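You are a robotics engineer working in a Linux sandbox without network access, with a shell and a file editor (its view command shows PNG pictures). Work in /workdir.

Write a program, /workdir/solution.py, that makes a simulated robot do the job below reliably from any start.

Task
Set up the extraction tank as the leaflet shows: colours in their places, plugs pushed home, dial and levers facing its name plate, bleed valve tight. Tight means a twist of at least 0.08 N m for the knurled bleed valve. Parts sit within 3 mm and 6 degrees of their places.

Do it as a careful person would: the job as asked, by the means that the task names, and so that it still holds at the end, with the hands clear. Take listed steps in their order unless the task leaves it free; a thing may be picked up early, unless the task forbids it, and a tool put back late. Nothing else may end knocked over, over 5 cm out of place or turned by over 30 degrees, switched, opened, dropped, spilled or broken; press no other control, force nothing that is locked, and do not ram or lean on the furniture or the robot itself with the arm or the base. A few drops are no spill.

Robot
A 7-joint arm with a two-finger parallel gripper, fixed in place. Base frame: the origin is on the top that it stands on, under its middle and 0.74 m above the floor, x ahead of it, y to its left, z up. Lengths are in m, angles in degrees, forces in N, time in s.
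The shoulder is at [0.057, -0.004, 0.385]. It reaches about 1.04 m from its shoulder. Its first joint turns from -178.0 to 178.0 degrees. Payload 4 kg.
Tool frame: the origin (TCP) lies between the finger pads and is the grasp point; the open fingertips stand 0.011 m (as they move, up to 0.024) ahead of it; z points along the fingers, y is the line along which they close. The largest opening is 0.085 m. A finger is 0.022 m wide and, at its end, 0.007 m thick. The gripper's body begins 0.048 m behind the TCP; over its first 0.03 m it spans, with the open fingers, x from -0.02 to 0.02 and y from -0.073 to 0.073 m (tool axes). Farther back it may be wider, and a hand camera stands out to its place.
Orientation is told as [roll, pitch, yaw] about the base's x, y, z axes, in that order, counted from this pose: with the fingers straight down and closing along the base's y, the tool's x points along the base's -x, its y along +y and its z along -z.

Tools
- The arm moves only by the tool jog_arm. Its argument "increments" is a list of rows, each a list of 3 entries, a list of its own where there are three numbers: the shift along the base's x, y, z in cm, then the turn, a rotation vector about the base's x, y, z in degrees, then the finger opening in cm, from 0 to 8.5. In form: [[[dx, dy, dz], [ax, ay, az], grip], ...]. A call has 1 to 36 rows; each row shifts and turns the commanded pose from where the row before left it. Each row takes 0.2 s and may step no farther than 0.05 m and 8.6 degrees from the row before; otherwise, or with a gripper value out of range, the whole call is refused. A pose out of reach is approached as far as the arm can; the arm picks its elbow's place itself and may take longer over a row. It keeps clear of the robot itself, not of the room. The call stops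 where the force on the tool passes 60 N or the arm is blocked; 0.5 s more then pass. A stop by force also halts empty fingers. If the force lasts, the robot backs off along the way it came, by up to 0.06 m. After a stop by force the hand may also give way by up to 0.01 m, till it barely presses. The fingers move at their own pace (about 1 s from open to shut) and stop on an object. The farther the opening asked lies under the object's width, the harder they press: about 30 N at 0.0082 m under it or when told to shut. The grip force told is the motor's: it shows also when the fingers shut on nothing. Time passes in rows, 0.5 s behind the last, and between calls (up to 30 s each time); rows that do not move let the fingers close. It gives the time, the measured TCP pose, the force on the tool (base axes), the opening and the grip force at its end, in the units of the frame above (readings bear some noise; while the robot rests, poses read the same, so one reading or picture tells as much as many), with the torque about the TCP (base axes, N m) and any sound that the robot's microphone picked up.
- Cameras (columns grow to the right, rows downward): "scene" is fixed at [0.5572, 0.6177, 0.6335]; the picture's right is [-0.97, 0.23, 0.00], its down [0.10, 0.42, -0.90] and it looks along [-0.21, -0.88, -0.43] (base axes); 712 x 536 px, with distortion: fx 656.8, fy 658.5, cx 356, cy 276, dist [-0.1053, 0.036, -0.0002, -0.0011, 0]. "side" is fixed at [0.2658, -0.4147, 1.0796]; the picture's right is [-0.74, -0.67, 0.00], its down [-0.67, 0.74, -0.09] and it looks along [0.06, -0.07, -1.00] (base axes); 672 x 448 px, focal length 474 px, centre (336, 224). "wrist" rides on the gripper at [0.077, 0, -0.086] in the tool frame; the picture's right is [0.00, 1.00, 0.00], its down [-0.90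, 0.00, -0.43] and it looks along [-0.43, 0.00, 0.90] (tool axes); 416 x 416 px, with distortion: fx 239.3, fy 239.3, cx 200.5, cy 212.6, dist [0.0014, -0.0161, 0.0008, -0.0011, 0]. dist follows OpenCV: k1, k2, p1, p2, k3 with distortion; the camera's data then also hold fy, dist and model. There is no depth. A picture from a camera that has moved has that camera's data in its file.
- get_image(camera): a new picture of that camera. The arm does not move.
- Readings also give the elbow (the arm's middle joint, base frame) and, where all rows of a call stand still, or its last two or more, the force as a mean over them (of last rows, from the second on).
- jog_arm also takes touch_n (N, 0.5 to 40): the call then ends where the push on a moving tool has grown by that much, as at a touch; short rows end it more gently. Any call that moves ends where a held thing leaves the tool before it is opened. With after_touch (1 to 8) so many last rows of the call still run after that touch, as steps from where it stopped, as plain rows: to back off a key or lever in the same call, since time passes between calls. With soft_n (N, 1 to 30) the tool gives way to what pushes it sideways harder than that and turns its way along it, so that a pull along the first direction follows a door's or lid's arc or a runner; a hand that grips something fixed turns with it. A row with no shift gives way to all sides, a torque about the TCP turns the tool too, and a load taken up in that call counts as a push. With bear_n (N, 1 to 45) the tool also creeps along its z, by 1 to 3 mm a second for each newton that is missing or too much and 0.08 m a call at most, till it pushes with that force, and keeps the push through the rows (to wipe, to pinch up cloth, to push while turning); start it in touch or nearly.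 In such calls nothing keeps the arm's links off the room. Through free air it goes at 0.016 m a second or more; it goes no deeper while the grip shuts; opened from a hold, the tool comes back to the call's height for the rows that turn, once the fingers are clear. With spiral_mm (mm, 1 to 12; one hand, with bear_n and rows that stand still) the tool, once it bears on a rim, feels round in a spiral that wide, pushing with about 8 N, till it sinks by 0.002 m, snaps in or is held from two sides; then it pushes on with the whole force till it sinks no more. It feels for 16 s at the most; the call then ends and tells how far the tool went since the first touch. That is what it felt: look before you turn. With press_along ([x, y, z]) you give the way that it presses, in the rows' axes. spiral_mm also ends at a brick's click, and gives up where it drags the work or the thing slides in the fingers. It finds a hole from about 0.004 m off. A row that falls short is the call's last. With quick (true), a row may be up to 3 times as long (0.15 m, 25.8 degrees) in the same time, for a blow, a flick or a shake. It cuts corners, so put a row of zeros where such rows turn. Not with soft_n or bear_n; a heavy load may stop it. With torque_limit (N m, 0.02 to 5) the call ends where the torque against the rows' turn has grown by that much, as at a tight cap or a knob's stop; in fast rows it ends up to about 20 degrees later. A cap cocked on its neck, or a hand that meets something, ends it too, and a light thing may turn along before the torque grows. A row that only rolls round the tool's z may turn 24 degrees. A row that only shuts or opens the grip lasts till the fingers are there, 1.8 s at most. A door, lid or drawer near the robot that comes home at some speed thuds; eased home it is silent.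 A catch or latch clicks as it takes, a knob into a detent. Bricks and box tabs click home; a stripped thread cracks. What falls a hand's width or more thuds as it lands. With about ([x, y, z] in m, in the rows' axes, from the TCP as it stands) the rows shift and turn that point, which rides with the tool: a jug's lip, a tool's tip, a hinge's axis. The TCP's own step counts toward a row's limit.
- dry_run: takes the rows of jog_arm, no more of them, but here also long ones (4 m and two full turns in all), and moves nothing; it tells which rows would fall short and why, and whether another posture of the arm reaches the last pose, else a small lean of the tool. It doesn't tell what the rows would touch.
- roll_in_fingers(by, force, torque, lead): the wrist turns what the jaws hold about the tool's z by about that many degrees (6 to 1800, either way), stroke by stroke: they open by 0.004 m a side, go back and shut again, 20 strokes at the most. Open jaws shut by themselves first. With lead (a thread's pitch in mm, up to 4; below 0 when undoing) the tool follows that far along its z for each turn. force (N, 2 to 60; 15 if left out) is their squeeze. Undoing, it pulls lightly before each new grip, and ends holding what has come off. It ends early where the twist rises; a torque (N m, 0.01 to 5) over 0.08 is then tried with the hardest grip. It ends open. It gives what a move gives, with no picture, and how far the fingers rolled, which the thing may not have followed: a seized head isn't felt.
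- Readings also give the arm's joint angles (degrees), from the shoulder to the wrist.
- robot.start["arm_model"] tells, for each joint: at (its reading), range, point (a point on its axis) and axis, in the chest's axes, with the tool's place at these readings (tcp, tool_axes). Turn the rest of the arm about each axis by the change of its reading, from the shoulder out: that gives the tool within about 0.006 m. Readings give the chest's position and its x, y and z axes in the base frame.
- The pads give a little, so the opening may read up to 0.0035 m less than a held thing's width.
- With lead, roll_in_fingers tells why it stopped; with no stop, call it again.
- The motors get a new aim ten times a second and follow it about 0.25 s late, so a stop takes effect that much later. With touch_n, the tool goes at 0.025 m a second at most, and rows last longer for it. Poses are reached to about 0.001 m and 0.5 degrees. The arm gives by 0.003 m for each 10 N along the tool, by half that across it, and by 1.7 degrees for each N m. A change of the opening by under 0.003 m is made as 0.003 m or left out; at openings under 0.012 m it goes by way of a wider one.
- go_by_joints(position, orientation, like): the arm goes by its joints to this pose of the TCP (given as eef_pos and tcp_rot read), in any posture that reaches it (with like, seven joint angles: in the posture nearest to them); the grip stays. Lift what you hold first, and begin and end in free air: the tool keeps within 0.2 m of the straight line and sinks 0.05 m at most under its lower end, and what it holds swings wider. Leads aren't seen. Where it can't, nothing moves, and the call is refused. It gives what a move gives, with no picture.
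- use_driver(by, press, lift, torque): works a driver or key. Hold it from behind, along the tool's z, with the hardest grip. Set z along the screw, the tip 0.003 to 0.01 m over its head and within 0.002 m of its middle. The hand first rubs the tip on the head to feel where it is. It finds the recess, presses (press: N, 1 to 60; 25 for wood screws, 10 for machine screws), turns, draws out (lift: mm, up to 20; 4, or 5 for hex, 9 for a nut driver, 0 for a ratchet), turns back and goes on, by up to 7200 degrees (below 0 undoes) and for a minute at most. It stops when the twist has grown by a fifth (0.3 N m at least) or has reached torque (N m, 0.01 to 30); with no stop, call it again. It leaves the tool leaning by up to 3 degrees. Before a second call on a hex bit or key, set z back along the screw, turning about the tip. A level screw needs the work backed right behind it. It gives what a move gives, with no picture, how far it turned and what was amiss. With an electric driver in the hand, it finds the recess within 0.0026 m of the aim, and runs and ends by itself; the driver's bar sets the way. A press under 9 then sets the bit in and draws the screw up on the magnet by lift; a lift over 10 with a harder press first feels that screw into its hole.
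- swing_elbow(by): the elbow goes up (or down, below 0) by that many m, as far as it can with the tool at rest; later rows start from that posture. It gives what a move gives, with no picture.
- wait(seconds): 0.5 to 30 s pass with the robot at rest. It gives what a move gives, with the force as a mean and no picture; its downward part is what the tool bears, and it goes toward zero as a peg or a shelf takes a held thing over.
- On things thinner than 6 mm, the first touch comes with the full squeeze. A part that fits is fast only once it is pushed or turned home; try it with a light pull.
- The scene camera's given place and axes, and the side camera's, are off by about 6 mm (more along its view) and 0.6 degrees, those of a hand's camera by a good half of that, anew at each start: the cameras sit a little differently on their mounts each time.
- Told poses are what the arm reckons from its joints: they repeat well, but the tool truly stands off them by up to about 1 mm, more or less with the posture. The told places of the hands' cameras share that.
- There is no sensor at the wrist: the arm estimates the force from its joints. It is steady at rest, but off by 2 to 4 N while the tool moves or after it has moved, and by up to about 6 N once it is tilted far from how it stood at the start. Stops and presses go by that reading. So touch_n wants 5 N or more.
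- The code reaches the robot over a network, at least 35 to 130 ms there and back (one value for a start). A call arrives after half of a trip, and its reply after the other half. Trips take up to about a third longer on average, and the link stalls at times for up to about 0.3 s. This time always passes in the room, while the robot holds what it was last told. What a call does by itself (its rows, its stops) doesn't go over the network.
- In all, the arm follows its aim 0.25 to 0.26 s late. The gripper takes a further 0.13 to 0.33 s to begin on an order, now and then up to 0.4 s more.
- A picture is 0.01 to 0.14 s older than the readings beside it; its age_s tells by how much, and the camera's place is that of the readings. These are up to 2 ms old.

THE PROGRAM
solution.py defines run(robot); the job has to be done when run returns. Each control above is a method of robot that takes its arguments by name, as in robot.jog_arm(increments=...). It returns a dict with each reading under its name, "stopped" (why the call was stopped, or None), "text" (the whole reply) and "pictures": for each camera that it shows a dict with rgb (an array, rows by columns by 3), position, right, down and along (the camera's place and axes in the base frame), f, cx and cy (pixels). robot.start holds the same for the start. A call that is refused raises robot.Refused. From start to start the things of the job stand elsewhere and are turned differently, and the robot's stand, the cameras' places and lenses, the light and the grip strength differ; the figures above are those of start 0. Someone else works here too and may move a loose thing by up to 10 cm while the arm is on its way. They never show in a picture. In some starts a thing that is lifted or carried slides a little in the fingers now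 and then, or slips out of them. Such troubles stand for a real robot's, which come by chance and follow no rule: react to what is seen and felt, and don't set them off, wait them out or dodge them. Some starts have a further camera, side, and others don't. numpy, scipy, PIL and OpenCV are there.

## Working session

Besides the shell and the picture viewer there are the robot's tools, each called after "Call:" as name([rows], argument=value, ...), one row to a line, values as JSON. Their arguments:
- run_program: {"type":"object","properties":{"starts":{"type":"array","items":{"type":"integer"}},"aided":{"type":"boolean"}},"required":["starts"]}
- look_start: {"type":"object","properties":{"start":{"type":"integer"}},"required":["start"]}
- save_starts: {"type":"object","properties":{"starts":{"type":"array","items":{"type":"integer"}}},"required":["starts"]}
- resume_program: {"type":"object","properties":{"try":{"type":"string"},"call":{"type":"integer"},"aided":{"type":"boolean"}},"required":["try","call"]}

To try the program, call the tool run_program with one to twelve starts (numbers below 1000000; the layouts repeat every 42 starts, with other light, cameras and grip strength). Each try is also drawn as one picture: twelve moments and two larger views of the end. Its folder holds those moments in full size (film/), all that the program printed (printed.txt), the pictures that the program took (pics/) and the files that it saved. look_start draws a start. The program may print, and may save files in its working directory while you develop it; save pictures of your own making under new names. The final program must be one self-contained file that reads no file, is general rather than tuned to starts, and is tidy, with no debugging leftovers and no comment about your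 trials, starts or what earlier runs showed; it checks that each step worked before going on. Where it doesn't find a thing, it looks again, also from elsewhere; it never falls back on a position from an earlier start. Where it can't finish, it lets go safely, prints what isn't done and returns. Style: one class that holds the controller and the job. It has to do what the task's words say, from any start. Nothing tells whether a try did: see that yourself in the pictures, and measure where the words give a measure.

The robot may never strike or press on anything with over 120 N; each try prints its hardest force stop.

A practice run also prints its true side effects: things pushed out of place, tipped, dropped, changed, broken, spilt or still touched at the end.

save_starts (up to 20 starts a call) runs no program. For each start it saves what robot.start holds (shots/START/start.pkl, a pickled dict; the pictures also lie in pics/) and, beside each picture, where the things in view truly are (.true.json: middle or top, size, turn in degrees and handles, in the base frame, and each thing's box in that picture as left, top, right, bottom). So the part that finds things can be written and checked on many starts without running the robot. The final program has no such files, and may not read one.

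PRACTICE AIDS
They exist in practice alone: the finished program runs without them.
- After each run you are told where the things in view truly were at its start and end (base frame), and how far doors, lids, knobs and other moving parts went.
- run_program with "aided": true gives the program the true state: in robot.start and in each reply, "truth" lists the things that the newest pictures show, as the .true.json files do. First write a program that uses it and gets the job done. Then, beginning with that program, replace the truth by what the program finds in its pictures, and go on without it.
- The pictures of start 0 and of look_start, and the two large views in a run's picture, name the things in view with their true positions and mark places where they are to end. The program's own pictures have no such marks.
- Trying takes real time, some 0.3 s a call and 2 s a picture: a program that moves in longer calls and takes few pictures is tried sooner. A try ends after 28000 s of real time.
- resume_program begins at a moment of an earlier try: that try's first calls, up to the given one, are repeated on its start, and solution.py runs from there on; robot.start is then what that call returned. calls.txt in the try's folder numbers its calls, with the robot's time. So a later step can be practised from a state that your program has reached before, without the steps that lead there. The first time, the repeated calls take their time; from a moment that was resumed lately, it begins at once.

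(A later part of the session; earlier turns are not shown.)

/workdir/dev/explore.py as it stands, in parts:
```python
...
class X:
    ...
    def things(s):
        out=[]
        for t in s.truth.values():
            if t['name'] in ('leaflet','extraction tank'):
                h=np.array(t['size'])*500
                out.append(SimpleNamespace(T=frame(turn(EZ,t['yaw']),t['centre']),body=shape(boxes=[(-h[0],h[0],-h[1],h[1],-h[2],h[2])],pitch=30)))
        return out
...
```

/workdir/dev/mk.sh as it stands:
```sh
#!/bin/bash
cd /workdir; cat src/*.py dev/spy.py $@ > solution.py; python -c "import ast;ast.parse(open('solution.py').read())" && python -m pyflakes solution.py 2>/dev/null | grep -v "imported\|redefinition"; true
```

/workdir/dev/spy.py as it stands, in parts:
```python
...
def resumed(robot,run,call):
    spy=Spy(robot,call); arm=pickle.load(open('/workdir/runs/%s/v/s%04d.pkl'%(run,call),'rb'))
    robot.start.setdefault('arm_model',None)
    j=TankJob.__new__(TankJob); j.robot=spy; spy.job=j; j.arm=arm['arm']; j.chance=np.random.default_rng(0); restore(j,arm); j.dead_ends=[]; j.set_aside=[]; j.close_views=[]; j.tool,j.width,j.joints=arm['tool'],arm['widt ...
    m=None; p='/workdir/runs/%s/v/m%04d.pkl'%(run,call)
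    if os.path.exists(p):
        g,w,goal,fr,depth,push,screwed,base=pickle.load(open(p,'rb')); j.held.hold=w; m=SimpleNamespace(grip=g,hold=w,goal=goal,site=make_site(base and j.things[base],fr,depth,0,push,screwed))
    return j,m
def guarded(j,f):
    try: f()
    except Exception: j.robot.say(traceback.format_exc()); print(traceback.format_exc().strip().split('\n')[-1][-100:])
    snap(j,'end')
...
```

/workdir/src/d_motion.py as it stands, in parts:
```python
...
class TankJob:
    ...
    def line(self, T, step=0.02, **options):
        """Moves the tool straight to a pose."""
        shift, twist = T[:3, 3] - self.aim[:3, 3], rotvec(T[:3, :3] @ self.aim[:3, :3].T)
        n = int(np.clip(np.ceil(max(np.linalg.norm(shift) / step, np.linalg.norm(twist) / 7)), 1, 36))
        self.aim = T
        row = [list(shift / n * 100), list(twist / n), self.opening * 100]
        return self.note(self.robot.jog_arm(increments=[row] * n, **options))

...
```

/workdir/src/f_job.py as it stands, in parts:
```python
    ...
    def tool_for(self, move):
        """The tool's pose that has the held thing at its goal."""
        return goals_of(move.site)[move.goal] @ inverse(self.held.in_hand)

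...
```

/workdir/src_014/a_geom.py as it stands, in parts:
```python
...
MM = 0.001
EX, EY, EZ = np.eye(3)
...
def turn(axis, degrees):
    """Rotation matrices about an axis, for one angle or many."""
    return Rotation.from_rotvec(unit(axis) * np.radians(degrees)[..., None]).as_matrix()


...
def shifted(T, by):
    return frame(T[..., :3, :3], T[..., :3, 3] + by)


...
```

```bash
cd /workdir && cat src/a_geom.py src/a_shape.py src/b_cam.py src/b_fit.py
```

```text
"""Sets up the extraction tank as its leaflet shows.

Every part is found in the hand camera's pictures by fitting a model of it, is moved with a
grasp that is checked for reach and room, and is looked at again after each move.
Lengths are in metres and angles in degrees, except in the tables of shapes (millimetres).
"""
from functools import lru_cache
from types import SimpleNamespace

import cv2
import numpy as np
from scipy.spatial import ConvexHull
from scipy.spatial.transform import Rotation

MM = 0.001
EX, EY, EZ = np.eye(3)
DOWN = np.diag([-1.0, 1.0, -1.0])


# ---------------------------------------------------------------- frames

def unit(v):
    v = np.asarray(v, float)
    return v / np.maximum(np.linalg.norm(v, axis=-1, keepdims=True), 1e-12)


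def turn(axis, degrees):
    """Rotation matrices about an axis, for one angle or many."""
    return Rotation.from_rotvec(unit(axis) * np.radians(degrees)[..., None]).as_matrix()


def rotvec(R):
    return Rotation.from_matrix(R).as_rotvec(degrees=True)


def frame(R=np.eye(3), p=(0, 0, 0)):
    R, p = np.asarray(R, float), np.asarray(p, float)
    T = np.zeros(np.broadcast_shapes(R.shape[:-2], p.shape[:-1]) + (4, 4))
    T[..., :3, :3], T[..., :3, 3], T[..., 3, 3] = R, p, 1
    return T


def inverse(T):
    R = np.swapaxes(T[..., :3, :3], -1, -2)
    return frame(R, -(R @ T[..., :3, 3:])[..., 0])


def carry(T, points):
    """Points (n, 3) as seen from outside the frame or frames T."""
    return points @ np.swapaxes(T[..., :3, :3], -1, -2) + T[..., None, :3, 3]


def spot(T, point):
    return T[..., :3, :3] @ np.asarray(point, float) + T[..., :3, 3]


def shifted(T, by):
    return frame(T[..., :3, :3], T[..., :3, 3] + by)


def axes(z, x):
    """Rotation whose z is the given one and whose x is as near as can be to the given one."""
    z = unit(z)
    y = unit(np.cross(z, x))
    return np.stack([np.cross(y, z), y, np.broadcast_to(z, y.shape)], -1)


def between(a, b):
    """Angle between two directions."""
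    return np.degrees(np.arccos(np.clip(np.sum(unit(a) * unit(b), -1), -1, 1)))


def heading(v):
    return np.degrees(np.arctan2(v[..., 1], v[..., 0]))


def wrap(angle):
    return (angle + 180) % 360 - 180


def swing(a, b):
    """Rotation vector of the shortest turn from direction a to direction b."""
    return unit(np.cross(a, b)) * between(a, b)[..., None]


def from_rotvec(v):
    return Rotation.from_rotvec(v, degrees=True).as_matrix()


def gap(A, B):
    """Distance and angle between two frames."""
    return (np.linalg.norm(A[:3, 3] - B[:3, 3]),
            np.linalg.norm(rotvec(A[:3, :3] @ B[:3, :3].T)))


def lean_and_yaw(R):
    """A tool orientation as a lean from straight down (rotation vector) and a yaw."""
    lean = swing(-EZ, R[..., :, 2])
    upright = from_rotvec(-lean) @ R
    return lean, heading(-upright[..., :, 0])


def tool_rotation(lean, yaw):
    return from_rotvec(lean) @ turn(EZ, yaw) @ DOWN


# ---------------------------------------------------------------- shapes (mm)

def box_lines(b):
    x0, x1, y0, y1, z0, z1 = b
    ring = [(x0, y0), (x1, y0), (x1, y1), (x0, y1)]
    lines = [((*ring[k], z), (*ring[k - 1], z)) for z in (z1, z0) for k in range(4)]
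    return lines + [((*c, z0), (*c, z1)) for c in ring]


def across(axis):
    a = unit(np.cross(axis, EX if abs(axis[0]) < 0.9 else EY))
    return a, np.cross(axis, a)


def stations(a, b, pitch):
    a, b = np.asarray(a, float), np.asarray(b, float)
    n = max(1, round(np.linalg.norm(b - a) / pitch))
    return a + (np.arange(n)[:, None] + 0.5) / n * (b - a)


def field(xs, ys, zs):
    return np.stack(np.meshgrid(xs, ys, zs), -1).reshape(-1, 3)


def post(r, z0, z1, colour=None, x=0, y=0):
    return (x, y, z0), (x, y, z1), r, colour


def rim_lines(x, y, z):
    return box_lines((-x, x, -y, y, z, z))[:4]


def skin_of(boxes, rods, pitch):
    """Patches of the coloured surfaces: rows of place, outward normal times area, and colour."""
    patches = []
    for *box, colour in boxes:
        low, high = np.reshape(box, (3, 2)).T
        for k in range(3):
            i, j = (k + 1) % 3, (k + 2) % 3
            us, vs = (stations([low[m]], [high[m]], pitch)[:, 0] for m in (i, j))
            area = (high - low)[i] * (high - low)[j] / len(us) / len(vs)
            patches += [(np.roll([level, u, v], k), sign * area * np.eye(3)[k], colour)
                        for level, sign in ((low[k], -1), (high[k], 1)) for u in us for v in vs]
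    for a, b, r, colour in rods:
        axis, centres = unit(np.subtract(b, a)), stations(a, b, pitch)
        angles = stations([0], [2 * np.pi], min(pitch / r, 1.0))
        outward = np.cos(angles) * across(axis)[0] + np.sin(angles) * across(axis)[1]
        area = 2 * np.pi * r * np.linalg.norm(np.subtract(b, a)) / len(centres) / len(angles)
        patches += [(c + r * n, area * n, colour) for c in centres for n in outward]
        patches += [(end + 0.7 * r * n, sign * np.pi * r * r / len(angles) * axis, colour)
                    for end, sign in ((a, -1), (b, 1)) for n in outward]
    return patches


def shape(boxes=(), rods=(), holes=(), lines=(), glass=(), patches=(), pitch=1.5, **facts):
    """A body made of coloured boxes and rods, with holes (x, y, floor, top, radius), lines and patches."""
    body = SimpleNamespace(
        boxes=np.array([b[:6] for b in boxes], float).reshape(-1, 3, 2) * MM,
        glass=np.array(glass, float).reshape(-1, 3, 2) * MM,
        holes=np.array(holes, float).reshape(-1, 5) * MM,
        rods=[(np.array(a) * MM, np.array(b) * MM, r * MM) for a, b, r, _ in rods], pitch=pitch * MM, **facts)
    rings = [(np.array([x, y, top]), EZ, r) for x, y, _, top, r in holes]
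    rings += [(np.array(end), unit(np.subtract(b, a)), r) for a, b, r, _ in rods for end in (a, b)]
    points, tangents = [], []
    for a, b in list(lines) + [line for box in boxes for line in box_lines(box[:6])]:
        points.append(stations(a, b, pitch))
        tangents.append(np.tile(unit(np.subtract(b, a)), (len(points[-1]), 1)))
    for centre, axis, r in rings:
        angle = stations([0], [2 * np.pi], min(pitch, 2.0) / r)
        a, b = across(axis)
        points.append(centre + r * (np.cos(angle) * a + np.sin(angle) * b))
        tangents.append(np.cos(angle) * b - np.sin(angle) * a)
    body.points, body.tangents = np.concatenate(points) * MM, np.concatenate(tangents)
    body.middle = (body.points.min(0) + body.points.max(0)) / 2
    body.size = np.linalg.norm(body.points - body.middle, axis=1).max()
    extent = np.concatenate([body.points, *np.swapaxes(body.glass, 1, 2)])
    body.corners = field(*zip(extent.min(0), extent.max(0)))
    skin = [p for p in skin_of(boxes, rods, max(6, body.size / MM / 5))
            if p[2] and distance_to(body, (p[0] + 0.2 * unit(p[1])) * MM) > 0] + list(patches)
    body.paint = SimpleNamespace(points=np.array([p[0] for p in skin]) * MM, normals=np.array([p[1] for p in skin]),
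                                 colours=np.array([p[2] for p in skin]))
    return body


def make_thing(body, T, name=None):
    """A body at a pose; while it is held, in_hand is its pose in the tool's frame and hold the way it is gripped."""
    return SimpleNamespace(body=body, T=T, name=name, in_hand=None, hold=None, hung=None, merit=0, fast=False)


def middle_of(thing):
    return spot(thing.T, thing.body.middle)


def stands(thing):
    return thing.T[2, 2] > 0.85


def blocked(body, points, eye, skin=0.3 * MM):
    """Which points the body hides from the eye (all in the body's frame)."""
    d = eye - points
    d = np.where(np.abs(d) < 1e-9, 1e-9, d)
    hit = np.zeros(len(points), bool)
    for box in body.boxes:
        t0, t1 = (box[:, 0] + skin - points) / d, (box[:, 1] - skin - points) / d
        hit |= np.maximum(np.minimum(t0, t1).max(1), 0) < np.minimum(np.maximum(t0, t1).min(1), 1)
    for a, b, r in body.rods:
        axis, length = unit(b - a), np.linalg.norm(b - a)
        h, dh = (points - a) @ axis, d @ axis + 1e-12
        o, e = points - a - h[:, None] * axis, d - dh[:, None] * axis
        A, B = np.sum(e * e, 1) + 1e-12, np.sum(o * e, 1)
        disc = B * B - A * (np.sum(o * o, 1) - (r - skin) ** 2)
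        root = np.sqrt(np.maximum(disc, 0))
        t0, t1 = (skin - h) / dh, (length - skin - h) / dh
        enter = np.maximum(np.maximum((-B - root) / A, np.minimum(t0, t1)), 0)
        hit |= (disc > 0) & (enter < np.minimum(np.minimum((root - B) / A, np.maximum(t0, t1)), 1))
    return hit


def outline(body, eye):
    """Points and tangents of all edges of the body, with the flanks of its rods as seen from the eye."""
    points, tangents = [body.points], [body.tangents]
    for a, b, r in body.rods:
        axis = unit(b - a)
        out = eye - a - ((eye - a) @ axis) * axis
        c = min(r / (np.linalg.norm(out) + 1e-9), 1)
        line = stations(a, b, min(body.pitch, 1.5 * MM))
        for sign in (-1, 1):
            points.append(line + r * (c * unit(out) + sign * np.sqrt(1 - c * c) * np.cross(axis, unit(out))))
            tangents.append(np.tile(axis, (len(line), 1)))
    return np.concatenate(points), np.concatenate(tangents)


def distance_to(body, points, hollow=False):
    """Signed distance of points (..., 3) from the body, in its frame; its holes count if it is hollow."""
    best = np.full(points.shape[:-1], 1.0)
    for box in [*body.boxes, *body.glass]:
        q = np.abs(points - box.mean(1)) - (box[:, 1] - box[:, 0]) / 2
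        best = np.minimum(best, np.linalg.norm(np.maximum(q, 0), axis=-1) + np.minimum(q.max(-1), 0))
    for a, b, r in body.rods:
        axis, o = unit(b - a), points - (a + b) / 2
        h = o @ axis
        dr = np.sqrt(np.maximum(np.sum(o * o, -1) - h * h, 0)) - r
        dh = np.abs(h) - np.linalg.norm(b - a) / 2
        best = np.minimum(best, np.hypot(np.maximum(dr, 0), np.maximum(dh, 0)) + np.minimum(np.maximum(dr, dh), 0))
    for x, y, floor, _, r in body.holes if hollow else ():
        best = np.maximum(best, np.minimum(r - np.hypot(points[..., 0] - x, points[..., 1] - y), points[..., 2] - floor))
    return best


def apart(thing, other):
    """The width of the gap between two things."""
    return distance_to(other.body, carry(inverse(other.T) @ thing.T, thing.body.points)).min()


def finger_reach(width):
    """How far the fingertips stand ahead of the TCP at an opening."""
    return np.sqrt(0.0575 ** 2 - (width / 2 - 0.0055) ** 2) - 0.033


def hand_blocks(width):
    """The hand at an opening, as eight-cornered blocks in the tool's frame."""
    w, tip = width / MM / 2, finger_reach(width) / MM
    knee = (min(w + 50, 73), -64 - 0.5 * max(w - 15, 0))
    side_views = [
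        (11, [(w, tip), (w + 7, tip), (w + 7.5, tip - 7), (w, tip - 7)]),
        (11.5, [(w, tip - 7), (w + 11.5, tip - 9), (w + 13, tip - 35), (w, tip - 35)]),
        (14, [(w + 0.5, tip - 35), (w + 15, tip - 35), (w + 32, tip - 47), (w + 1, tip - 52)]),
        (8, [(w + 18, tip - 52), (w + 32, tip - 47), knee, (knee[0] - 18, knee[1])]),
        (19.5, [(w + 1, tip - 42), (w + 14, tip - 42), (21, -78), (6, -78)]),
        (15, [(30, -76), knee, (knee[0] - 5, knee[1] - 20), (30, -96)])]
    blocks = [[(x, s * y, z) for x in (-half, half) for y, z in quad]
              for half, quad in side_views for s in (-1, 1)]
    profiles = [
        (23, [(-15, -48), (15, -48), (15, -75), (-15, -75)]),
        (38, [(-20, -72), (20, -72), (38, -100), (-38, -100)]),
        (19, [(-55, -79), (-28, -79), (-28, -126), (-55, -126)]),
        (23, [(62, -97), (89, -82), (102, -106), (74, -124)]),
        (12, [(36, -116), (66, -102), (74, -118), (36, -134)]),
        (46, [(36, -124), (80, -124), (80, -178), (36, -178)])]
    blocks += [[(x, y, z) for y in (-half, half) for x, z in quad] for half, quad in profiles]
    return np.array(blocks) * MM


# ---------------------------------------------------------------- pictures

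CAMERA = frame(axes([-0.4301, 0, 0.9027], EY), [0.077, 0, -0.087])
HUES = {"red": (-8, 20, 0.33), "orange": (-55, 16, 0.42), "yellow": (-87, 15, 0.4),
        "blue": (140, 16, 0.52), "teal": (180, 14, 0.36)}


def lens_of(picture):
    return SimpleNamespace(
        f=np.array([picture["f"], picture.get("fy", picture["f"])], float),
        centre=np.array([picture["cx"], picture["cy"]], float) - 0.5,
        dist=np.array(picture.get("dist", np.zeros(5)), float),
        size=np.array(picture["rgb"].shape[1::-1]))


def told_camera(picture):
    R = axes(picture["along"], picture["right"])
    return frame(R, picture["position"])


def to_pixels(lens, local):
    """Pixels of points given in the camera's frame; points out of its cone land far outside."""
    z = np.maximum(local[..., 2], 1e-4)
    x, y = local[..., 0] / z, local[..., 1] / z
    r2 = np.minimum(x * x + y * y, 2.0)
    k1, k2, p1, p2, k3 = lens.dist
    gain = 1 + r2 * (k1 + r2 * (k2 + r2 * k3))
    xy, near = x * y, r2 < 2.0
    u = x * gain + near * (2 * p1 * xy + p2 * (r2 + 2 * x * x))
    v = y * gain + near * (p1 * (r2 + 2 * y * y) + 2 * p2 * xy)
    return np.stack([u, v], -1) * lens.f + lens.centre


def project(view, points):
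    return to_pixels(view.lens, (points - view.T[:3, 3]) @ view.T[:3, :3])


def rays(view, pixels):
    K = np.diag([*view.lens.f, 1.0])
    K[:2, 2] = view.lens.centre
    flat = cv2.undistortPoints(np.asarray(pixels, float).reshape(-1, 1, 2), K, view.lens.dist)[:, 0]
    return unit(np.c_[flat, np.ones(len(flat))]) @ view.T[:3, :3].T


def sample(image, pixels):
    """Bilinear values of an image at pixels (..., 2); zero outside."""
    flat = np.clip(pixels, -9, 9999).reshape(-1, 2).astype(np.float32)
    grid = np.concatenate([flat, np.zeros((-len(flat) % 1024, 2), np.float32)]).reshape(-1, 1024, 2)
    if not len(flat):
        return np.zeros(pixels.shape[:-1] + image.shape[2:], image.dtype)
    values = cv2.remap(image, grid, None, cv2.INTER_LINEAR)
    return values.reshape((-1,) + image.shape[2:])[:len(flat)].reshape(pixels.shape[:-1] + image.shape[2:])


# ---------------------------------------------------------------- fitting shapes to pictures

def hand_mask(lens, mount, width):
    """Pixels that the hand leaves free."""
    free = np.ones(lens.size[::-1], np.uint8)
    for block in hand_blocks(width)[:14]:
        local = carry(inverse(mount), block)
        local[:, 2] = np.maximum(local[:, 2], 0.02)
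        corners = np.clip(local[:, :2] / local[:, 2:] * lens.f + lens.centre, -3000, 3000)
        cv2.fillConvexPoly(free, cv2.convexHull(corners.round().astype(np.int32)), 0)
    free[0] = free[int(0.83 * len(free)):] = free[:, [0, -1]] = 0
    return cv2.erode(free, np.ones((7, 7), np.uint8))


def make_view(picture, tool, mount, width):
    lens = lens_of(picture)
    return SimpleNamespace(lens=lens, tool=tool, T=tool @ mount, width=width, free=hand_mask(lens, mount, width),
                           image=cv2.GaussianBlur(picture["rgb"].astype(np.float32), (0, 0), 0.5))


def visible(view, thing, others, points):
    """Which points (in the thing's frame) the view shows."""
    eye, world = view.T[:3, 3], carry(thing.T, points)
    local = (world - eye) @ view.T[:3, :3]
    seen = (local[:, 2] > 0.03) & (sample(view.free, to_pixels(view.lens, local)) > 0) & (world[:, 2] > -3 * MM)
    sight = unit(middle_of(thing) - eye)
    for other in [thing, *others]:
        off = np.cross(middle_of(other) - eye, sight)
        if seen.any() and off @ off < (other.body.size + 1.3 * thing.body.size) ** 2:
            back = inverse(other.T)
            seen[seen] = ~blocked(other.body, carry(back, world[seen]), spot(back, eye))
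    return seen


def hidden_share(thing, others, eye):
    """The share of a thing that others hide from an eye."""
    points = carry(thing.T, thing.body.points[::12])
    hidden = np.zeros(len(points), bool)
    for other in others:
        if np.linalg.norm(middle_of(other) - middle_of(thing)) < other.body.size + 0.08:
            hidden |= blocked(other.body, carry(inverse(other.T), points), spot(inverse(other.T), eye))
    return hidden.mean()


def nearest_edges(view, world, tangents, reach):
    """Searches across projected edges for the picture's own: offsets, normals and strengths."""
    uv = project(view, world)
    t = project(view, world + tangents * MM) - uv
    foreshortened = np.linalg.norm(t, axis=1) / (view.lens.f[0] * MM / np.linalg.norm(world - view.T[:3, 3], axis=1))
    t = unit(t)
    n = t[:, ::-1] * [-1, 1]
    s = np.arange(-reach - 1.5, reach + 1.6, 0.5)
    line = uv[:, None] + s[:, None] * n[:, None]
    profile = sum(sample(view.image, line + k * t[:, None]) for k in (-0.8, 0, 0.8)) / 3
    step = profile[:, 3:] - profile[:, :-3]
    grey = step.mean(2)
    slope = np.sqrt(grey ** 2 + 4 * np.mean((step - grey[..., None]) ** 2, 2))
    slope /= profile.mean((1, 2))[:, None] + 25
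    s = (np.arange(slope.shape[1]) * 0.5 - reach - 0.75)[1:-1]
    left, mid, right = slope[:, :-2], slope[:, 1:-1], slope[:, 2:]
    merit = np.minimum(mid, 0.35) ** 0.7 * np.exp(-(s / reach) ** 2) * ((mid >= left) & (mid > right))
    merit *= sample(view.free, line[:, 3:3 + len(s)]) > 0
    i, k = np.arange(len(uv)), merit.argmax(1)
    curve = np.minimum(left[i, k] - 2 * mid[i, k] + right[i, k], -1e-6)
    offset = s[k] + np.clip(0.25 * (left[i, k] - right[i, k]) / curve, -0.25, 0.25)
    strength = np.clip((mid[i, k] - 0.025) / 0.1, 0, 1) * (merit[i, k] > 0)
    return offset, n, strength, np.clip(foreshortened, 0, 1)


def edge_rows(view, thing, others, reach):
    """Edge offsets of a thing in one view, and how they change with its pose and the camera's."""
    points, tangents = outline(thing.body, spot(inverse(thing.T), view.T[:3, 3]))
    seen = visible(view, thing, others, points)
    world = carry(thing.T, points[seen])
    offset, n, strength, share = nearest_edges(view, world, tangents[seen] @ thing.T[:3, :3].T, reach)
    local = (world - view.T[:3, 3]) @ view.T[:3, :3]
    m = np.c_[n, -np.sum(n * local[:, :2], 1) / local[:, 2]] * view.lens.f[0] / local[:, 2:]
    outer = m @ view.T[:3, :3].T
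    return SimpleNamespace(offset=offset, strength=strength, share=share, seen=seen, normal=outer,
                           by_pose=np.c_[outer, np.cross(world - thing.T[:3, 3], outer)],
                           by_camera=-np.c_[m, np.cross(local, m)])


def trust(rows, reach):
    return rows.strength * rows.share / (1 + (rows.offset / (0.25 * reach + 0.15)) ** 2)


def nudged(T, step):
    return frame(Rotation.from_rotvec(step[3:]).as_matrix() @ T[:3, :3], T[:3, 3] + step[:3])


def fit(thing, views, others, slack, reaches=(5, 4, 3, 2, 2, 1.5), basis=np.eye(3), anchor=None):
    """Moves a thing onto its edges in the views.

    slack gives how far it may stray from the anchor: three shifts (mm) and three turns (degrees)
    along the columns of basis.
    """
    anchor = thing.T if anchor is None else anchor
    B = np.kron(np.eye(2), basis)
    prior = B @ np.diag(1 / (np.array(slack) * ([MM] * 3 + [np.pi / 180] * 3)) ** 2) @ B.T
    for reach in reaches:
        rows = [edge_rows(view, thing, others, reach) for view in views]
        J, r = np.concatenate([q.by_pose for q in rows]), np.concatenate([q.offset for q in rows])
        w = np.concatenate([trust(q, reach) for q in rows]) / (0.4 * reach) ** 2
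        strayed = np.r_[thing.T[:3, 3] - anchor[:3, 3], np.radians(rotvec(thing.T[:3, :3] @ anchor[:3, :3].T))]
        thing.T = nudged(thing.T, np.linalg.solve(J.T @ (J * w[:, None]) + prior, J.T @ (w * r) - prior @ strayed))


def support(thing, views, others):
    """The share of a thing's visible edges that the pictures confirm."""
    rows = [edge_rows(view, thing, others, 2) for view in views]
    found = sum(np.sum(q.share * q.strength * np.exp(-(q.offset / 0.9) ** 2)) for q in rows)
    return found / (sum(q.share.sum() for q in rows) + 10)


def slide_onto_edges(thing, view, shifts):
    """The thing, moved by that one of many shifts at which its edges fit the view best."""
    points = carry(thing.T, thing.body.points[::2])
    pixels = project(view, points + shifts[:, None])
    normals = unit(project(view, points + thing.body.tangents[::2] @ thing.T[:3, :3].T * MM) - project(view, points))
    normals = normals[:, ::-1] * [-1, 1]
    shade = np.log(view.image.mean(2) + 25)
    steps = np.abs(sample(shade, pixels + normals) - sample(shade, pixels - normals))
    found = []
    for k in spread_out(shifts, np.minimum(steps, 0.25).sum(1), 1.5 * MM, 12):
        found.append(make_thing(thing.body, shifted(thing.T, shifts[k])))
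        fit(found[-1], [view], [], [2, 2, 2, 0.01, 0.01, 0.01], (3, 2, 2))
    return max(found, key=lambda moved: support(moved, [view], []))


def calibrate(views, thing, mount, own_view, fingers):
    """How the camera sits on the hand, from views of a thing that stands still and a view of the fingers."""
    degree, start = np.pi / 180, thing.T
    spread = np.r_[[4 * MM] * 3, [0.6 * degree] * 3, [20 * MM] * 2, 0.1 * MM, [0.03 * degree] * 2, 5 * degree,
                   [0.15 * MM] * 3, [0.02 * degree] * 2, 0.3 * degree, ([0.7 * MM] * 3 + [0.07 * degree] * 3) * len(views)]
    x = np.zeros(len(spread))
    for wide in (10, 8, 6, 5, 4, 3, 2, 2, 1.5):
        H, g = np.diag(spread ** -2), -x * spread ** -2
        for k, view in enumerate([own_view, *views]):
            own, reach = np.arange(6) + 12 + 6 * k, wide if k else min(wide, 2.5)
            view.T = view.tool @ mount @ nudged(np.eye(4), x[:6] + x[own])
            rows = edge_rows(view, thing if k else fingers, [], reach)
            J, used = np.c_[rows.by_camera, rows.by_pose * (k > 0), rows.by_camera], np.r_[np.arange(12), own]
            weighted = J.T * trust(rows, reach) / (0.4 * reach) ** 2
            H[np.ix_(used, used)] += weighted @ J
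            g[used] += weighted @ rows.offset
        x += np.linalg.solve(H, g)
        thing.T = nudged(start, x[6:12])
    return mount @ nudged(np.eye(4), x[:6])
```

```bash
cd /workdir && cat src/c_parts.py src/c_plan.py
```

```text
# ---------------------------------------------------------------- the robot's and the job's shapes (mm)

def attitudes(*groups):
    """Rotations in which a body may rest, from groups of (yaw step, tip angle, rolls)."""
    return np.concatenate([
        (turn(EZ, np.arange(0, 360, step))[:, None] @ turn(EX, tip) @ turn(EZ, np.array(rolls))).reshape(-1, 3, 3)
        for step, tip, rolls in groups])


def halo(x, y, colour="table"):
    """Patches of the ground's colour round a body."""
    return [(p, EZ * x * y / 15, colour) for a, b in rim_lines(x, y, 0) for p in stations(a, b, 25)]


def hold(width, contacts, closing=None, cost=0, flat=False):
    """A way to grip: the points midway between the pads, and the closing line (None: any across z).

    A flat hold is for a part that lies on the table.
    """
    return SimpleNamespace(width=width * MM, contacts=np.array(contacts, float) * MM, closing=closing, cost=cost, flat=flat)


def bar(width, length, z0, z1):
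    return hold(width, field(np.arange(-length, length + 1, 4), 0, np.arange(z0, z1, 1.5)), EY)


def shank(width, z0, z1):
    return hold(width, stations((0, 0, z0), (0, 0, z1), 1))


def lengthwise(length, radius):
    return hold(length, field(*[np.linspace(-0.7, 0.7, 5) * radius] * 2, length / 2), EZ, 10)


def small(**details):
    return shape(**{"slack": np.array([5, 5, 5, 15, 15, 15]), "round": True, "small": True,
                    "twofold": False, "shy": (), **details})


def large(**details):
    return shape(**{"slack": np.array([20, 20, 0.01, 0.01, 0.01, 10]), "round": False, "small": False,
                    "twofold": False, "shy": (), "rests": attitudes((20, 0, [0])), "pitch": 4, **details})


def tumbled(body):
    """A large body as it is searched for after a fall: at any height, and tipped."""
    rests = attitudes((20, 0, [0]), *[(30, tip, [0, 90, 180, 270]) for tip in (20, 45)])
    return SimpleNamespace(**{**vars(body), "rests": rests, "heights": np.arange(20, 115, 15),
                              "slack": np.array([12, 12, 12, 12, 12, 12])})


def tube(colour):
    return small(
        rods=[post(9, 0, 50, "grey"), post(9.02, 30, 48.2, colour)], holes=[(0, 0, 2, 50, 8)],
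        mark=(colour, [0, 0, 39], 7), heights=np.arange(9, 50, 7), foot=9 * MM, berths=[9], berth_depth=18,
        rests=attitudes((360, 0, [0]), (20, 90, [0]), (45, 60, [0]), (45, 105, [0])),
        holds=[shank(18, 3, 50), lengthwise(50, 9)])


def cartridge(colour):
    return small(
        rods=[post(2.85, 0, 9, "white"), post(9.25, 12, 69.8, "white"), post(9.3, 42.8, 64.8, colour),
              post(11.1, 69.8, 71)], holes=[(0, 0, 35, 71, 8)],
        mark=(colour, [0, 0, 54], 7), heights=np.arange(10, 75, 7), foot=3 * MM, berths=[9.3], berth_depth=18,
        rests=attitudes((360, 0, [0]), (60, 15, [0]), (20, 88, [0]), (30, 70, [0]), (30, 106, [0])),
        holds=[shank(18.6, 13, 68), lengthwise(71, 3)])


def leaflet():
    """The sheet, in a frame that leans back with it, and the room behind it."""
    lean = turn(EX, 63.3)
    return large(
        lines=[line for edges in ((-210, 210, 0, 297), (77, 195, 14, 85)) for line in box_lines((*edges, 0, 0))[:4]],
        glass=[(-212, 212, 0, 299, -150, 0.5)], rests=attitudes((20, 63.3, [0])),
        patches=[((x, y, 0), 1000 * EZ, "grey") for x in (-195, -70, 65, 203) for y in (7, 40, 90, 180)]
        + [((x, y, 0), 1000 * EZ, "teal") for x in (85, 110, 136, 160, 187) for y in (22, 72)]
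        + [([x, -15, 0] @ lean, 1000 * EZ @ lean, "table") for x in np.linspace(-200, 200, 15)],
        mark=("teal", [136, 50, 0], 20), heights=[45])


ROW = (-46, 0, 46)
COLOURS = ("red", "yellow", "blue")
STOPCOCK = small(
    rods=[post(2.8, 0, 9, "white"), post(7.45, 9, 35, "white"), ((0, -6, 20.3), (0, -11.4, 20.3), 3.3, None)],
    boxes=[(-1.6, 1.6, -19, -11.4, 12, 29.8, "orange")], holes=[(0, 0, 26, 35, 3)], round=False,
    mark=("orange", [0, -15, 21], 5), heights=np.arange(3, 40, 5), foot=3 * MM, berths=[3, 4.5], berth_depth=11,
    rests=attitudes((30, 0, [0]), (24, 90, [-75, 75, -130, 130])),
    holds=[shank(14.9, 9, 35), hold(26.4, stations((0, -5.8, 12), (0, -5.8, 30), 1), EY, 10), lengthwise(35, 4)]
    + [hold(26, stations((s * 2.4, -6.6, 12), (s * 2.4, -6.6, 30), 0.5), turn(EZ, -s * 18) @ EY, -4, flat=True) for s in (-1, 1)])
GAUGE = small(
    rods=[post(3.7, 0, 10.3), post(6.7, 10.3, 18.3), post(3.8, 18.3, 26),
          ((0, -9.8, 46), (0, 9.8, 46), 20.7, "black"), ((0, -10, 46), (0, -9.8, 46), 19.5, "white")],
    patches=[(r * n + z * EZ, 40 * (n - EZ), "yellow") for r, z in ((3.7, 6), (6.7, 14))
             for n in turn(EZ, np.arange(0, 360, 45)) @ EX], shy=("white", "yellow"),
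    mark=("black", [0, 0, 46], 12), heights=[11, 20, 30, 45, 55], foot=4.5 * MM, berths=[4.5], berth_depth=11, round=False,
    rests=attitudes((30, 0, [0]), (30, 88, [0, 180]), (45, 40, [0, 180]), (30, 100, [-90, 90])),
    holds=[hold(19.8, field(np.arange(-12, 13, 4), 0, np.arange(32, 64, 2)), EY)]
    + [hold(41.4, stations((0, -9, 46), (0, 9, 46), 1), turn(EY, roll) @ EX, 6 + abs(roll) / 4) for roll in (0, -25, 25, -50, 50)])
VALVE = small(
    rods=[post(4.5, 0, 16), post(12.6, 16, 29, "yellow")],
    mark=("yellow", [0, 0, 23], 8), heights=[6, 13, 22, 32], foot=4.8 * MM, berths=[4.5], berth_depth=11,
    rests=attitudes((360, 0, [0]), (360, 180, [0]), (30, 70, [0]), (30, 90, [0])), holds=[shank(25.4, 16, 29)])
TANK = large(
    boxes=[(-88, 88, -50, 50, 0, 9.5, "grey")], lines=rim_lines(88, 50, 72) + rim_lines(80, 42, 72),
    glass=[(-88, 88, y, y + 8, 9, 72) for y in (-50, 42)] + [(x, x + 8, -50, 50, 9, 72) for x in (-88, 80)],
    patches=halo(98, 60), mark=("grey", [0, 0, 9], 20), heights=[9], twofold=True)
RACK = large(
    boxes=[(-79, 79, -41, 41, 0, 3.5, "white"), (-66, 66, -16, 16, 3.5, 30, "white")],
    holes=[(x, 0, 4, 30, 9.8) for x in ROW], mark=("white", [0, 0, 15], 14), heights=[21],
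    patches=halo(89, 51, "tinted") + [((x, 0, 30.1), 100 * EZ, "black") for x in ROW],
    slack=np.array([20, 20, 4, 2, 2, 10]), twofold=True, holds=[bar(32, 40, 5, 30)])
LID = large(
    boxes=[(-88, 88, -50, 50, 8, 16, "teal"), (-62, 62, -13, 13, 16, 30, "teal")], glass=[(-79, 79, -41, 41, 0, 8)],
    rods=[post(9.7, 16, 30, "yellow", x, 33) for x in (-66, 66)], mark=("teal", [0, 0, 20], 20), heights=[26],
    holes=[(x, 0, 21, 30, 3.4) for x in ROW] + [(-66, 33, 19, 30, 5.3), (66, 33, 19, 30, 5.6)],
    slack=np.array([20, 20, 4, 2, 2, 10]), holds=[bar(26, 32, 17, 30)])
BOARD = large(
    boxes=[(-85, 85, -120, 120, 0, 6, "grey"), (-72, 72, -105, 50, 6, 20, "grey"), (-72, 72, 64, 106, 6, 24, "grey")],
    holes=[(x, y, 11, 20, 3.5) for x in (-50, 0, 50) for y in (28, -25)]
    + [(x, 85, 6, 24, 10) for x in (-50, 0, 50)] + [(x, -85, 9, 20, 5) for x in (-40, 40)],
    patches=halo(95, 130), mark=("grey", [0, 0, 15], 25), heights=[15])
STAND = large(boxes=[(-200, 143, -118, 235, 0, 118, "grey")], pitch=200,
              rods=[post(60, 0, 290), post(30, 0, 1200, x=-50, y=175)])
FINGERS = large(
    lines=[(np.multiply(a, [1, s, 1]), np.multiply(b, [1, s, 1])) for s in (-1, 1) for a, b in (
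        ((-10, 42.47, 6), (-10, 42.47, -22)), ((-7, 42.82, 10), (7, 42.82, 10)), ((10.5, 44, 7.68), (10.5, 49, 7.68)),
        ((11, 44.49, 6), (11, 44.49, -23)), ((11, 49.54, 7), (11, 49.54, -23)), ((11, 45, -26.5), (11, 49, -26.5)))],
    patches=[((0, 0, 0), EZ, "grey")], pitch=1)
WALL = large(boxes=[(-1500, 1500, 220, 1000, 0, 2000, "grey")], pitch=1000)
UNSEEN = large(boxes=[(-1500, 1500, -1500, 1500, 0, 270, "grey")], pitch=1000)
LARGE_THINGS = {"leaflet": leaflet(), "board": BOARD, "tank": TANK, "lid": LID, "rack": RACK}
SMALL_THINGS = {**{f"{c} cartridge": cartridge(c) for c in COLOURS}, "gauge": GAUGE, "valve": VALVE,
                **{f"{c} tube": tube(c) for c in COLOURS}, **{f"stopcock {k}": STOPCOCK for k in (1, 2, 3)}}
BODIES = {**LARGE_THINGS, **SMALL_THINGS}


# ---------------------------------------------------------------- choosing grips

WIDE = 0.085
FREE = 0.024          # round the hand while it travels
GAP = 4 * MM          # between a pad and a part while the fingers go round it


@lru_cache(None)
def finger_planes(width):
    """The faces (blocks, 6, 4) of the finger on the tool's +y side."""
    planes = [np.unique(ConvexHull(block).equations.round(7), axis=0) for block in hand_blocks(width)[1:10:2]]
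    return np.array([np.resize(p, (6, 4)) for p in planes], np.float32)


def hand_room(poses, width, things):
    """How near the hand comes to the things at each of many poses; it may come nearer to the table."""
    width = round(width, 3)
    balls = placed(hand_balls(width), poses).astype(np.float32)
    room = np.minimum(clearance(balls, things, False), clearance(balls, []) + GAP)
    edges = [carry(t.T, t.body.points[::2 if t.body.small else 1]) for t in things
             if np.linalg.norm(poses[:, :3, 3] - middle_of(t), axis=1).min() < t.body.size + 0.06]
    if edges:
        local = carry(inverse(poses).astype(np.float32), np.concatenate(edges).astype(np.float32))
        local[..., 1] = np.abs(local[..., 1])
        near = np.all(np.abs(local - [0, width / 2 + 0.015, -0.02]) < [0.022, 0.028, 0.052], -1)
        planes = finger_planes(width)
        depth = np.einsum("nk,bfk->nbf", local[near], planes[..., :3]) + planes[..., 3]
        np.minimum.at(room, np.nonzero(near)[0], depth.max(2).min(1))
    return room


def above_table(poses, width):
    """The tool poses, raised as far as it takes to keep the fingertips off the table."""
    lowest = carry(poses, hand_blocks(width)[:4].reshape(-1, 3))[..., 2].min(-1)
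    return shifted(poses, np.maximum(-lowest, 0)[..., None] * EZ)


def grips(thing, hold):
    """Tool poses in a thing's frame that take it by a hold as it lies, and how poor each grip is."""
    down = -thing.T[2, :3]
    if hold.closing is not None:
        lines = np.array([hold.closing, -hold.closing])
    else:
        lines = turn(EZ, np.arange(0, 360, 15)) @ (EX if stands(thing) else unit(np.cross(EZ, down)))
    lines = lines[np.abs(lines @ down) < (0.55 if stands(thing) else 0.25 if hold.flat else 0.35)]
    if hold.flat:
        lines = unit(lines - np.outer(lines @ down, down))[:2 * (abs(down[2]) < 0.15)]
    if not len(lines):
        return np.zeros((0, 4, 4)), np.zeros(0)
    plumb = -EZ if stands(thing) else down
    ahead = plumb - (lines @ plumb)[:, None] * lines
    tilts = np.arange(-60, 61, 15 if thing.body.small else 5)
    R = (axes(ahead, np.cross(lines, ahead))[:, None] @ turn(EY, tilts)).reshape(-1, 1, 1, 3, 3)
    tip, centre = finger_reach(hold.width), hold.contacts.mean(0)
    anchors = hold.contacts[spread_out(hold.contacts, -np.linalg.norm(hold.contacts - centre, axis=1),
                                       (3.5 if thing.body.small else 7.5) * MM, 24)]
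    depths = np.array([-1, 2, 4, 7, 11, 16] if thing.body.small else [1, 3, 5, 7]) * MM
    poses = frame(R, anchors[:, None] - R[..., 2] * (tip - depths)[:, None]).reshape(-1, 4, 4)
    poses = inverse(thing.T) @ above_table(thing.T @ poses, hold.width)
    keys = np.c_[poses[:, :3, 3] / (2 * MM), poses[:, :3, 1:3].reshape(-1, 6) * 50]
    poses = poses[np.unique(keys.round(), axis=0, return_index=True)[1]]
    local = carry(inverse(poses).astype(np.float32), hold.contacts.astype(np.float32))
    inside = np.minimum(np.minimum(0.011 - np.abs(local[..., 0]), tip - local[..., 2]), local[..., 2] - tip + 0.03)
    share = (inside > 0.5 * MM) / np.maximum((inside > 0.5 * MM).sum(1, keepdims=True), 1)
    pinch = share @ hold.contacts
    length = np.sqrt(12 * np.maximum(share @ np.sum(hold.contacts ** 2, 1) - np.sum(pinch ** 2, 1), 0))
    local = carry(inverse(poses).astype(np.float32), thing.body.points[::8].astype(np.float32))
    buried = np.max((tip - local[..., 2]) * (np.abs(local[..., 0]) < 0.014), 1)
    costs = (hold.cost + 1.2 * np.maximum(17 - length / MM, 0) + 2 * np.maximum(5.5 - inside.max(1) / MM, 0)
             + (0.06 if thing.body.small else 0.25) * np.linalg.norm(pinch - thing.body.middle, axis=1) / MM
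             + 0.4 * np.maximum(buried / MM - 24, 0)
             + 0.3 * np.abs(between(poses[:, :3, 1], down) - 90) * (not stands(thing)))
    return poses[length > 3.5 * MM], costs[length > 3.5 * MM]


def tightness(room):
    """The cost of little room for the hand; without room it is past all others."""
    return np.where(room > 0.4 * MM, 4 * np.maximum(GAP - 0.2 * MM - room, 0) / MM + np.maximum(8 - room / MM, 0) / 4, 999)


def awkwardness(arm, poses, weight):
    """The cost of leaning the tool; out of reach it is past all others."""
    tilt = between(poses[..., :3, 2], -EZ)
    return np.where(in_reach(arm, poses) & (tilt < 77), weight * tilt + 0.3 * np.maximum(tilt - 48, 0), 999)


def make_site(base, frames, depth=0.0, costs=0.0, push=0, screwed=False):
    """Where a thing may go: poses in the frame of a base (or the robot's), each so deep in a hole."""
    frames = np.reshape(frames, (-1, 4, 4))
    return SimpleNamespace(base=base, frames=frames, depth=depth, costs=np.zeros(len(frames)) + costs,
                           push=push, screwed=screwed)


def goals_of(site):
    return site.frames if site.base is None else site.base.T @ site.frames


def all_round(frames, step=15):
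    return (np.reshape(frames, (-1, 1, 4, 4)) @ frame(turn(EZ, np.arange(0, 360, step)))).reshape(-1, 4, 4)


def room_to_take(thing, picks, width, others):
    """The least room that the hand has as it comes down round a thing to each of many poses."""
    opening = width + 2 * GAP
    room = hand_room(picks, opening, [thing, *others])
    for rise, opening, things in ((0, width + MM, [thing]), (0.015, opening, others), (0.035, opening, others)):
        ok = room > 0
        if ok.any():
            found = hand_room(shifted(picks[ok], rise * EZ), opening, things)
            room[ok] = np.minimum(room[ok], found if rise else np.sign(found))
    return room


def promising(totals, worst, test):
    """Pairs of a grip and a goal with their costs, sampled so as to avoid grips and goals that test badly."""
    totals, doubts, found = totals.copy(), np.random.default_rng(0).uniform(0, 3, totals.shape), []
    for _ in range(5):
        first = np.argsort(totals + doubts, axis=None)[:50]
        i, j = np.unravel_index(first[totals.flat[first] < worst], totals.shape)
        if len(i):
            costs = test(i, j)
            found += zip(totals[i, j] + costs, i, j)
            totals[i, j] = 999
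            for row in np.unique(i):
                doubts[row] += min(costs[i == row].min(), 10) / 2
            for column in np.unique(j):
                doubts[:, column] += min(costs[j == column].min(), 10) / 4
    return sorted(found)


def best_move(arm, thing, site, others, worst, strain):
    """The best way to take a thing to a site with room for the hand, or None if all cost more than the worst.

    A thing that is held keeps its grip. strain gives the cost of the arm's posture at a tool pose.
    """
    goals, best, held = goals_of(site), None, thing.in_hand is not None
    for hold in [thing.hold] if held else thing.body.holds:
        poses, costs = (inverse(thing.in_hand)[None], np.zeros(1)) if held else grips(thing, hold)
        costs = costs + awkwardness(arm, thing.T @ poses, 0.05)
        if site.screwed:
            costs[between(poses[:, :3, 2], -EZ) + np.linalg.norm(poses[:, :2, 3], axis=1) / MM > 1 + 4 * held] = 999
        keep = np.argsort(costs)[:min(np.sum(costs < worst), 300000 // len(goals))]
        poses, picks = poses[keep], thing.T @ poses[keep]
        places = goals @ poses[:, None]
        turned = 3 - np.einsum("nmij,nij->nm", places[..., :3, :3], picks[:, :3, :3])
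        pairs = costs[keep, None] + site.costs + awkwardness(arm, places, 0.15) + 0.7 * turned
        order, strains = np.argsort(pairs.min(1, initial=999))[:2400], {}
        for chunk in np.split(order, np.arange(40, len(order), 40)):
            chunk = chunk[pairs[chunk].min(1, initial=999) < worst - 3]
            if not len(chunk):
                break
            totals = pairs[chunk]
            if not held:
                totals += tightness(room_to_take(thing, picks[chunk], hold.width, others))[:, None]
            for cost, i, j in promising(totals, worst - 1, lambda i, j: tightness(
                    hand_room(places[chunk[i], j], hold.width + GAP, others))):
                i = chunk[i]
                if cost < worst - 1 and i not in strains:
                    strains[i] = 0 if held else strain(picks[i])
                if cost + strains.get(i, 999) < worst - 1:
                    cost += strains[i] + strain(places[i, j])
                    if cost < worst:
                        best = SimpleNamespace(thing=thing, hold=hold, grip=poses[i], site=site, goal=j, cost=cost)
                        worst = cost
    return best


def best_shove(arm, thing, others, strain):
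    """How to turn a bar that lies across the arm's way by one of its ends: the shut fingers' pose and their stroke."""
    hold, best, worst = thing.body.holds[0], None, 900
    holds = grips(thing, hold)[0]
    holds = holds[between(holds[:, :3, 2], -EZ) < 41]
    tilt, bearing, yaw = field(np.arange(0, 61, 10), [-20, 0, 20], [-20, 0, 20, 160, 180, 200]).T
    ahead = heading(thing.T[:3, 3] - arm.shoulder)
    R = turn(EZ, ahead + bearing) @ turn(EY, -tilt) @ turn(EZ, yaw) @ DOWN
    tips = carry(frame(R), hand_blocks(0)[:2].reshape(-1, 3))
    lowest = tips[np.arange(len(R)), tips[..., 2].argmin(1)]
    for end, side, angle in field([-1, 1], [-1, 1], [12, 25]):
        pivot = frame(p=[-end * 0.038, 0, 0])
        moved = thing.T @ pivot @ frame(turn(EZ, -end * side * angle)) @ inverse(pivot)
        stroke = -side * (0.088 * np.tan(np.radians(angle)) + 0.02) * thing.T[:3, 1]
        starts = frame(R, spot(thing.T, [end * 0.048, side * (hold.width / 2 + 0.02), 0.021]) - lowest)
        room = np.minimum(hand_room(starts, 0, [thing, *others]), hand_room(shifted(starts, stroke), 0, others))
        costs = tightness(room) + np.maximum(awkwardness(arm, starts, 0.2), awkwardness(arm, shifted(starts, stroke), 0.2))
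        costs += 500 * stretch(arm, moved @ holds).min() - 3000 * min(
            clearance(placed(body_balls(thing.body), moved[None]), others, False)[0], 0)
        for k in np.argsort(costs)[:6]:
            cost = costs[k] + strain(starts[k])
            if cost < worst:
                best, worst = (starts[k], stroke), cost
    return best
```

```bash
cd /workdir && cat dev/cut.sh dev/sh.sh dev/ins.py; grep -n "SNAP.*lower" runs/016_start22/log.txt; python dev/ins.py ">lid" 016
```

```text
#!/bin/bash
# cut.sh RUN PATTERN [after] [nth] : lines from the nth match on
awk -v p="$2" -v n=${3:-30} -v k=${4:-1} '$0~p{c++; if(c==k)s=1} s&&n>0{print; n--}' runs/$1/log.txt | sed 's/ M \[[^]]*\]//; s/mF: \[[^]]*\]//; s/jog_//; s/  */ /g; s/ cpu.*//' | grep -v "s \[0. 0. 0.\] p.*w85" | cut -c1-${5:-140}
#!/bin/bash
# short log
grep -v "^    [0-9]* [0-9]*s jog_ [^a-z]*p \|confirm.* [23] True\|^SNAP.*lower\|take True\|put True\|touch=10\|  search.*False" runs/$1/log.txt | sed 's/ M \[[^]]*\]//; s/mF: \[[^]]*\]//; s/jog_//; s/  */ /g; s/stopped: .*//' | cut -c1-${2:-150}
import re,sys,glob,os
import numpy as np
np.set_printoptions(precision=1,suppress=True)
def arr(s): return np.array(s.replace('-',' -').split(),float)
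for r in sorted(sum([glob.glob('/workdir/runs/%s*'%a) for a in sys.argv[2:]],[])):
    L=open(r+'/log.txt').read().split('\n'); cur=None; out=None
    for l in L:
        m=re.match(r' choose (.*?) +(flat)? *-> (\w+) cost \S+ w(\S+) pick\d+ place(\d+)',l)
        if m: cur=m
        m=re.match(r'  goal \[(.*)\]',l)
        if m and cur and re.search(sys.argv[1],cur[1]+'>'+cur[3]): goal=arr(m[1]); out='%s %s>%s w%s t%s:'%(os.path.basename(r).replace('start',''),cur[1][-9:],cur[3],cur[4],cur[5]); continue
        if out:
            m=re.match(r' +\d+ \d+s (\w+) (\[.*?\])? *(.*?) *p \[(.*?)\] F \[(.*?)\].*? w([\d.]+) g\d+(.*)',l)
            if m and m[3] and 'by=' not in m[3]: out+=' | %s %s F%.0f%s'%(m[3][:8],arr(m[4])-goal,arr(m[5])[2],' SNAP'*('snap' in m[7]))
            if re.match(r' put| HUNT|SNAP.*end',l): print(out,l[:10]); out=None
67:SNAP 79 lower cpu 109
92:SNAP 104 lower cpu 113
128:SNAP 135 lower cpu 120
163:SNAP 171 lower cpu 131
200:SNAP 201 lower cpu 139
231:SNAP 231 lower cpu 142
265:SNAP 261 lower cpu 157
303:SNAP 292 lower cpu 169
338:SNAP 325 lower cpu 174
365:SNAP 353 lower cpu 177
396:SNAP 381 lower cpu 181
414:SNAP 398 lower cpu 184
468:SNAP 444 lower cpu 208
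494:SNAP 469 lower cpu 210
525:SNAP 499 lower cpu 214
549:SNAP 524 lower cpu 216
577:SNAP 551 lower cpu 218
609:SNAP 581 lower cpu 227
637:SNAP 608 lower cpu 236
673:SNAP 641 lower cpu 252
709:SNAP 675 lower cpu 269
727:SNAP 692 lower cpu 271
745:SNAP 709 lower cpu 273
761:SNAP 724 lower cpu 274
798:SNAP 767 lower cpu 301
828:SNAP 795 lower cpu 313
016_0 gauge>lid w19.8 t0: | touch=8 [ 0.1 -0.2 12.4] F2 | bear_=26 [1.1 0.6 2. ] F0 SNAP  put True
016_0 valve>lid w25.4 t0: | touch=8 [-0.2  0.   0.8] F4  put True
016_0 topcock 1>lid w14.9 t0: | touch=8 [ 0.2 -0.1  7.8] F2 | bear_=26 [ 0.8 -1.3 -2.9] F-3 SNAP  put True
016_0 topcock 2>lid w26.0 t46: | touch=8 [-0.6 -0.3  7.9] F0 | bear_=26 [0.9 7.9 1.9] F-0  HUNT stop
016_22 gauge>lid w19.8 t0: | touch=8 [ 0.4 -0.5  1.9] F6 | touch=32 [ 1.  -0.5 -0.8] F25 SNAP  put True
016_22 valve>lid w25.4 t0: | touch=8 [-0.2 -0.1  7.3] F2  put True
016_22 topcock 1>lid w14.9 t0: | touch=8 [ 0.4 -0.3  6.2] F2 | bear_=26 [-4.9  0.4  5.3] F4  put False
016_22 topcock 1>lid w14.9 t0: | touch=8 [-0.3  0.   5.5] F1 | bear_=26 [0.6 1.1 3.6] F12 | touch=32 [ 2.2  0.1 -4. ] F21 SNAP  put True
016_22 topcock 2>lid w26.0 t44: | touch=8 [-0.3 -0.5  5.6] F5 | bear_=26 [-0.9 -1.2 -7.6] F5 SNAP  put True
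016_22 topcock 3>lid w14.9 t0: | touch=8 [ 0.6 -0.8  6.7] F-0 | bear_=26 [ 0.1 -0.4  4.4] F11 | touch=32 [ 1.6 -1.8 -0.5] F28 SNAP  put True
016_22 cartridge>lid w18.6 t43: | touch=8 [ 0.2 -0.7  4.2] F3 | touch=32 [ 0.3 -0.7 -0.9] F18 SNAP  put True
016_22 cartridge>lid w18.6 t43: | touch=8 [0.5 0.  4.6] F3 | bear_=26 [-0.1 -1.3 -0.9] F4 SNAP  put True
016_22 cartridge>lid w18.6 t43: | touch=8 [-0.8 -0.7 -0.8] F2 | touch=32 [ 1.1 -0.5 -3. ] F24  put False
016_22 cartridge>lid w18.6 t35: | touch=8 [-0.2 -0.3 -1.2] F3 | touch=32 [ 0.2 -1.1 -3.1] F26  put False
016_22 cartridge>lid w18.6 t36: | touch=8 [-0.5 -0.2 -1.2] F2 | touch=32 [ 0.2 -1.7 -3.3] F25  put False
016_22 cartridge>lid w18.6 t44: | touch=8 [-0.6 -0.5  6.3] F2 | bear_=26 [-2.  -1.9 -0.4] F3 SNAP  put True
```

```bash
cd /workdir && cat > dev/x_probe.py <<'EOF'
def run(robot):
    j,m=resumed(robot,'016_start22',499); s=j.robot
    def tr():
        v=s.get_image(camera='wrist'); T=v['truth']
        lid=[q for q in T if q['name']=='teal tank lid'][0]
        c=min([q for q in T if q['name']=='white stopcock'],key=lambda q:np.linalg.norm(np.array(q['centre'])-j.tool[:3,3]))
        R=turn(EZ,lid['yaw']); 
        return 'stop in lid %s tilt %s yaw %.1f lid %s'%((R.T@(np.array(c['centre'])-lid['centre'])*1000).round(2).tolist(),c['tilt'],c['yaw']-lid['yaw'],(np.array(lid['centre'])*1000).round(1).tolist())
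    def f():
        T=j.tool_for(m); lid=j.things['lid']
        print('goal',T[:3,3]*1000); print(tr())
        ex,ey=lid.T[:3,0],lid.T[:3,1]
        for d in [(0,0),(1,0),(-1,0),(0,1),(0,-1),(2,0),(-2,0),(0,2),(0,-2),(4,0)]:
            off=(d[0]*ex+d[1]*ey)*MM
            j.line(shifted(T,off+0.016*EZ),0.01)
            j.line(shifted(T,off+0.013*EZ),0.01); a=tr()
            r=j.line(shifted(T,off-2*MM*EZ),MM,touch_n=6)
            print(d,'rel',(lid.T[:3,:3].T@(j.tool[:3,3]-T[:3,3])*1000),'F',np.array(r['wrist_force']),'\n   above',a[:60],'\n   touch',tr()[:60])
            j.line(shifted(j.aim,0.008*EZ),0.01)
    guarded(j,f)
EOF
dev/mk.sh dev/x_probe.py
```

```text
(no output)
```

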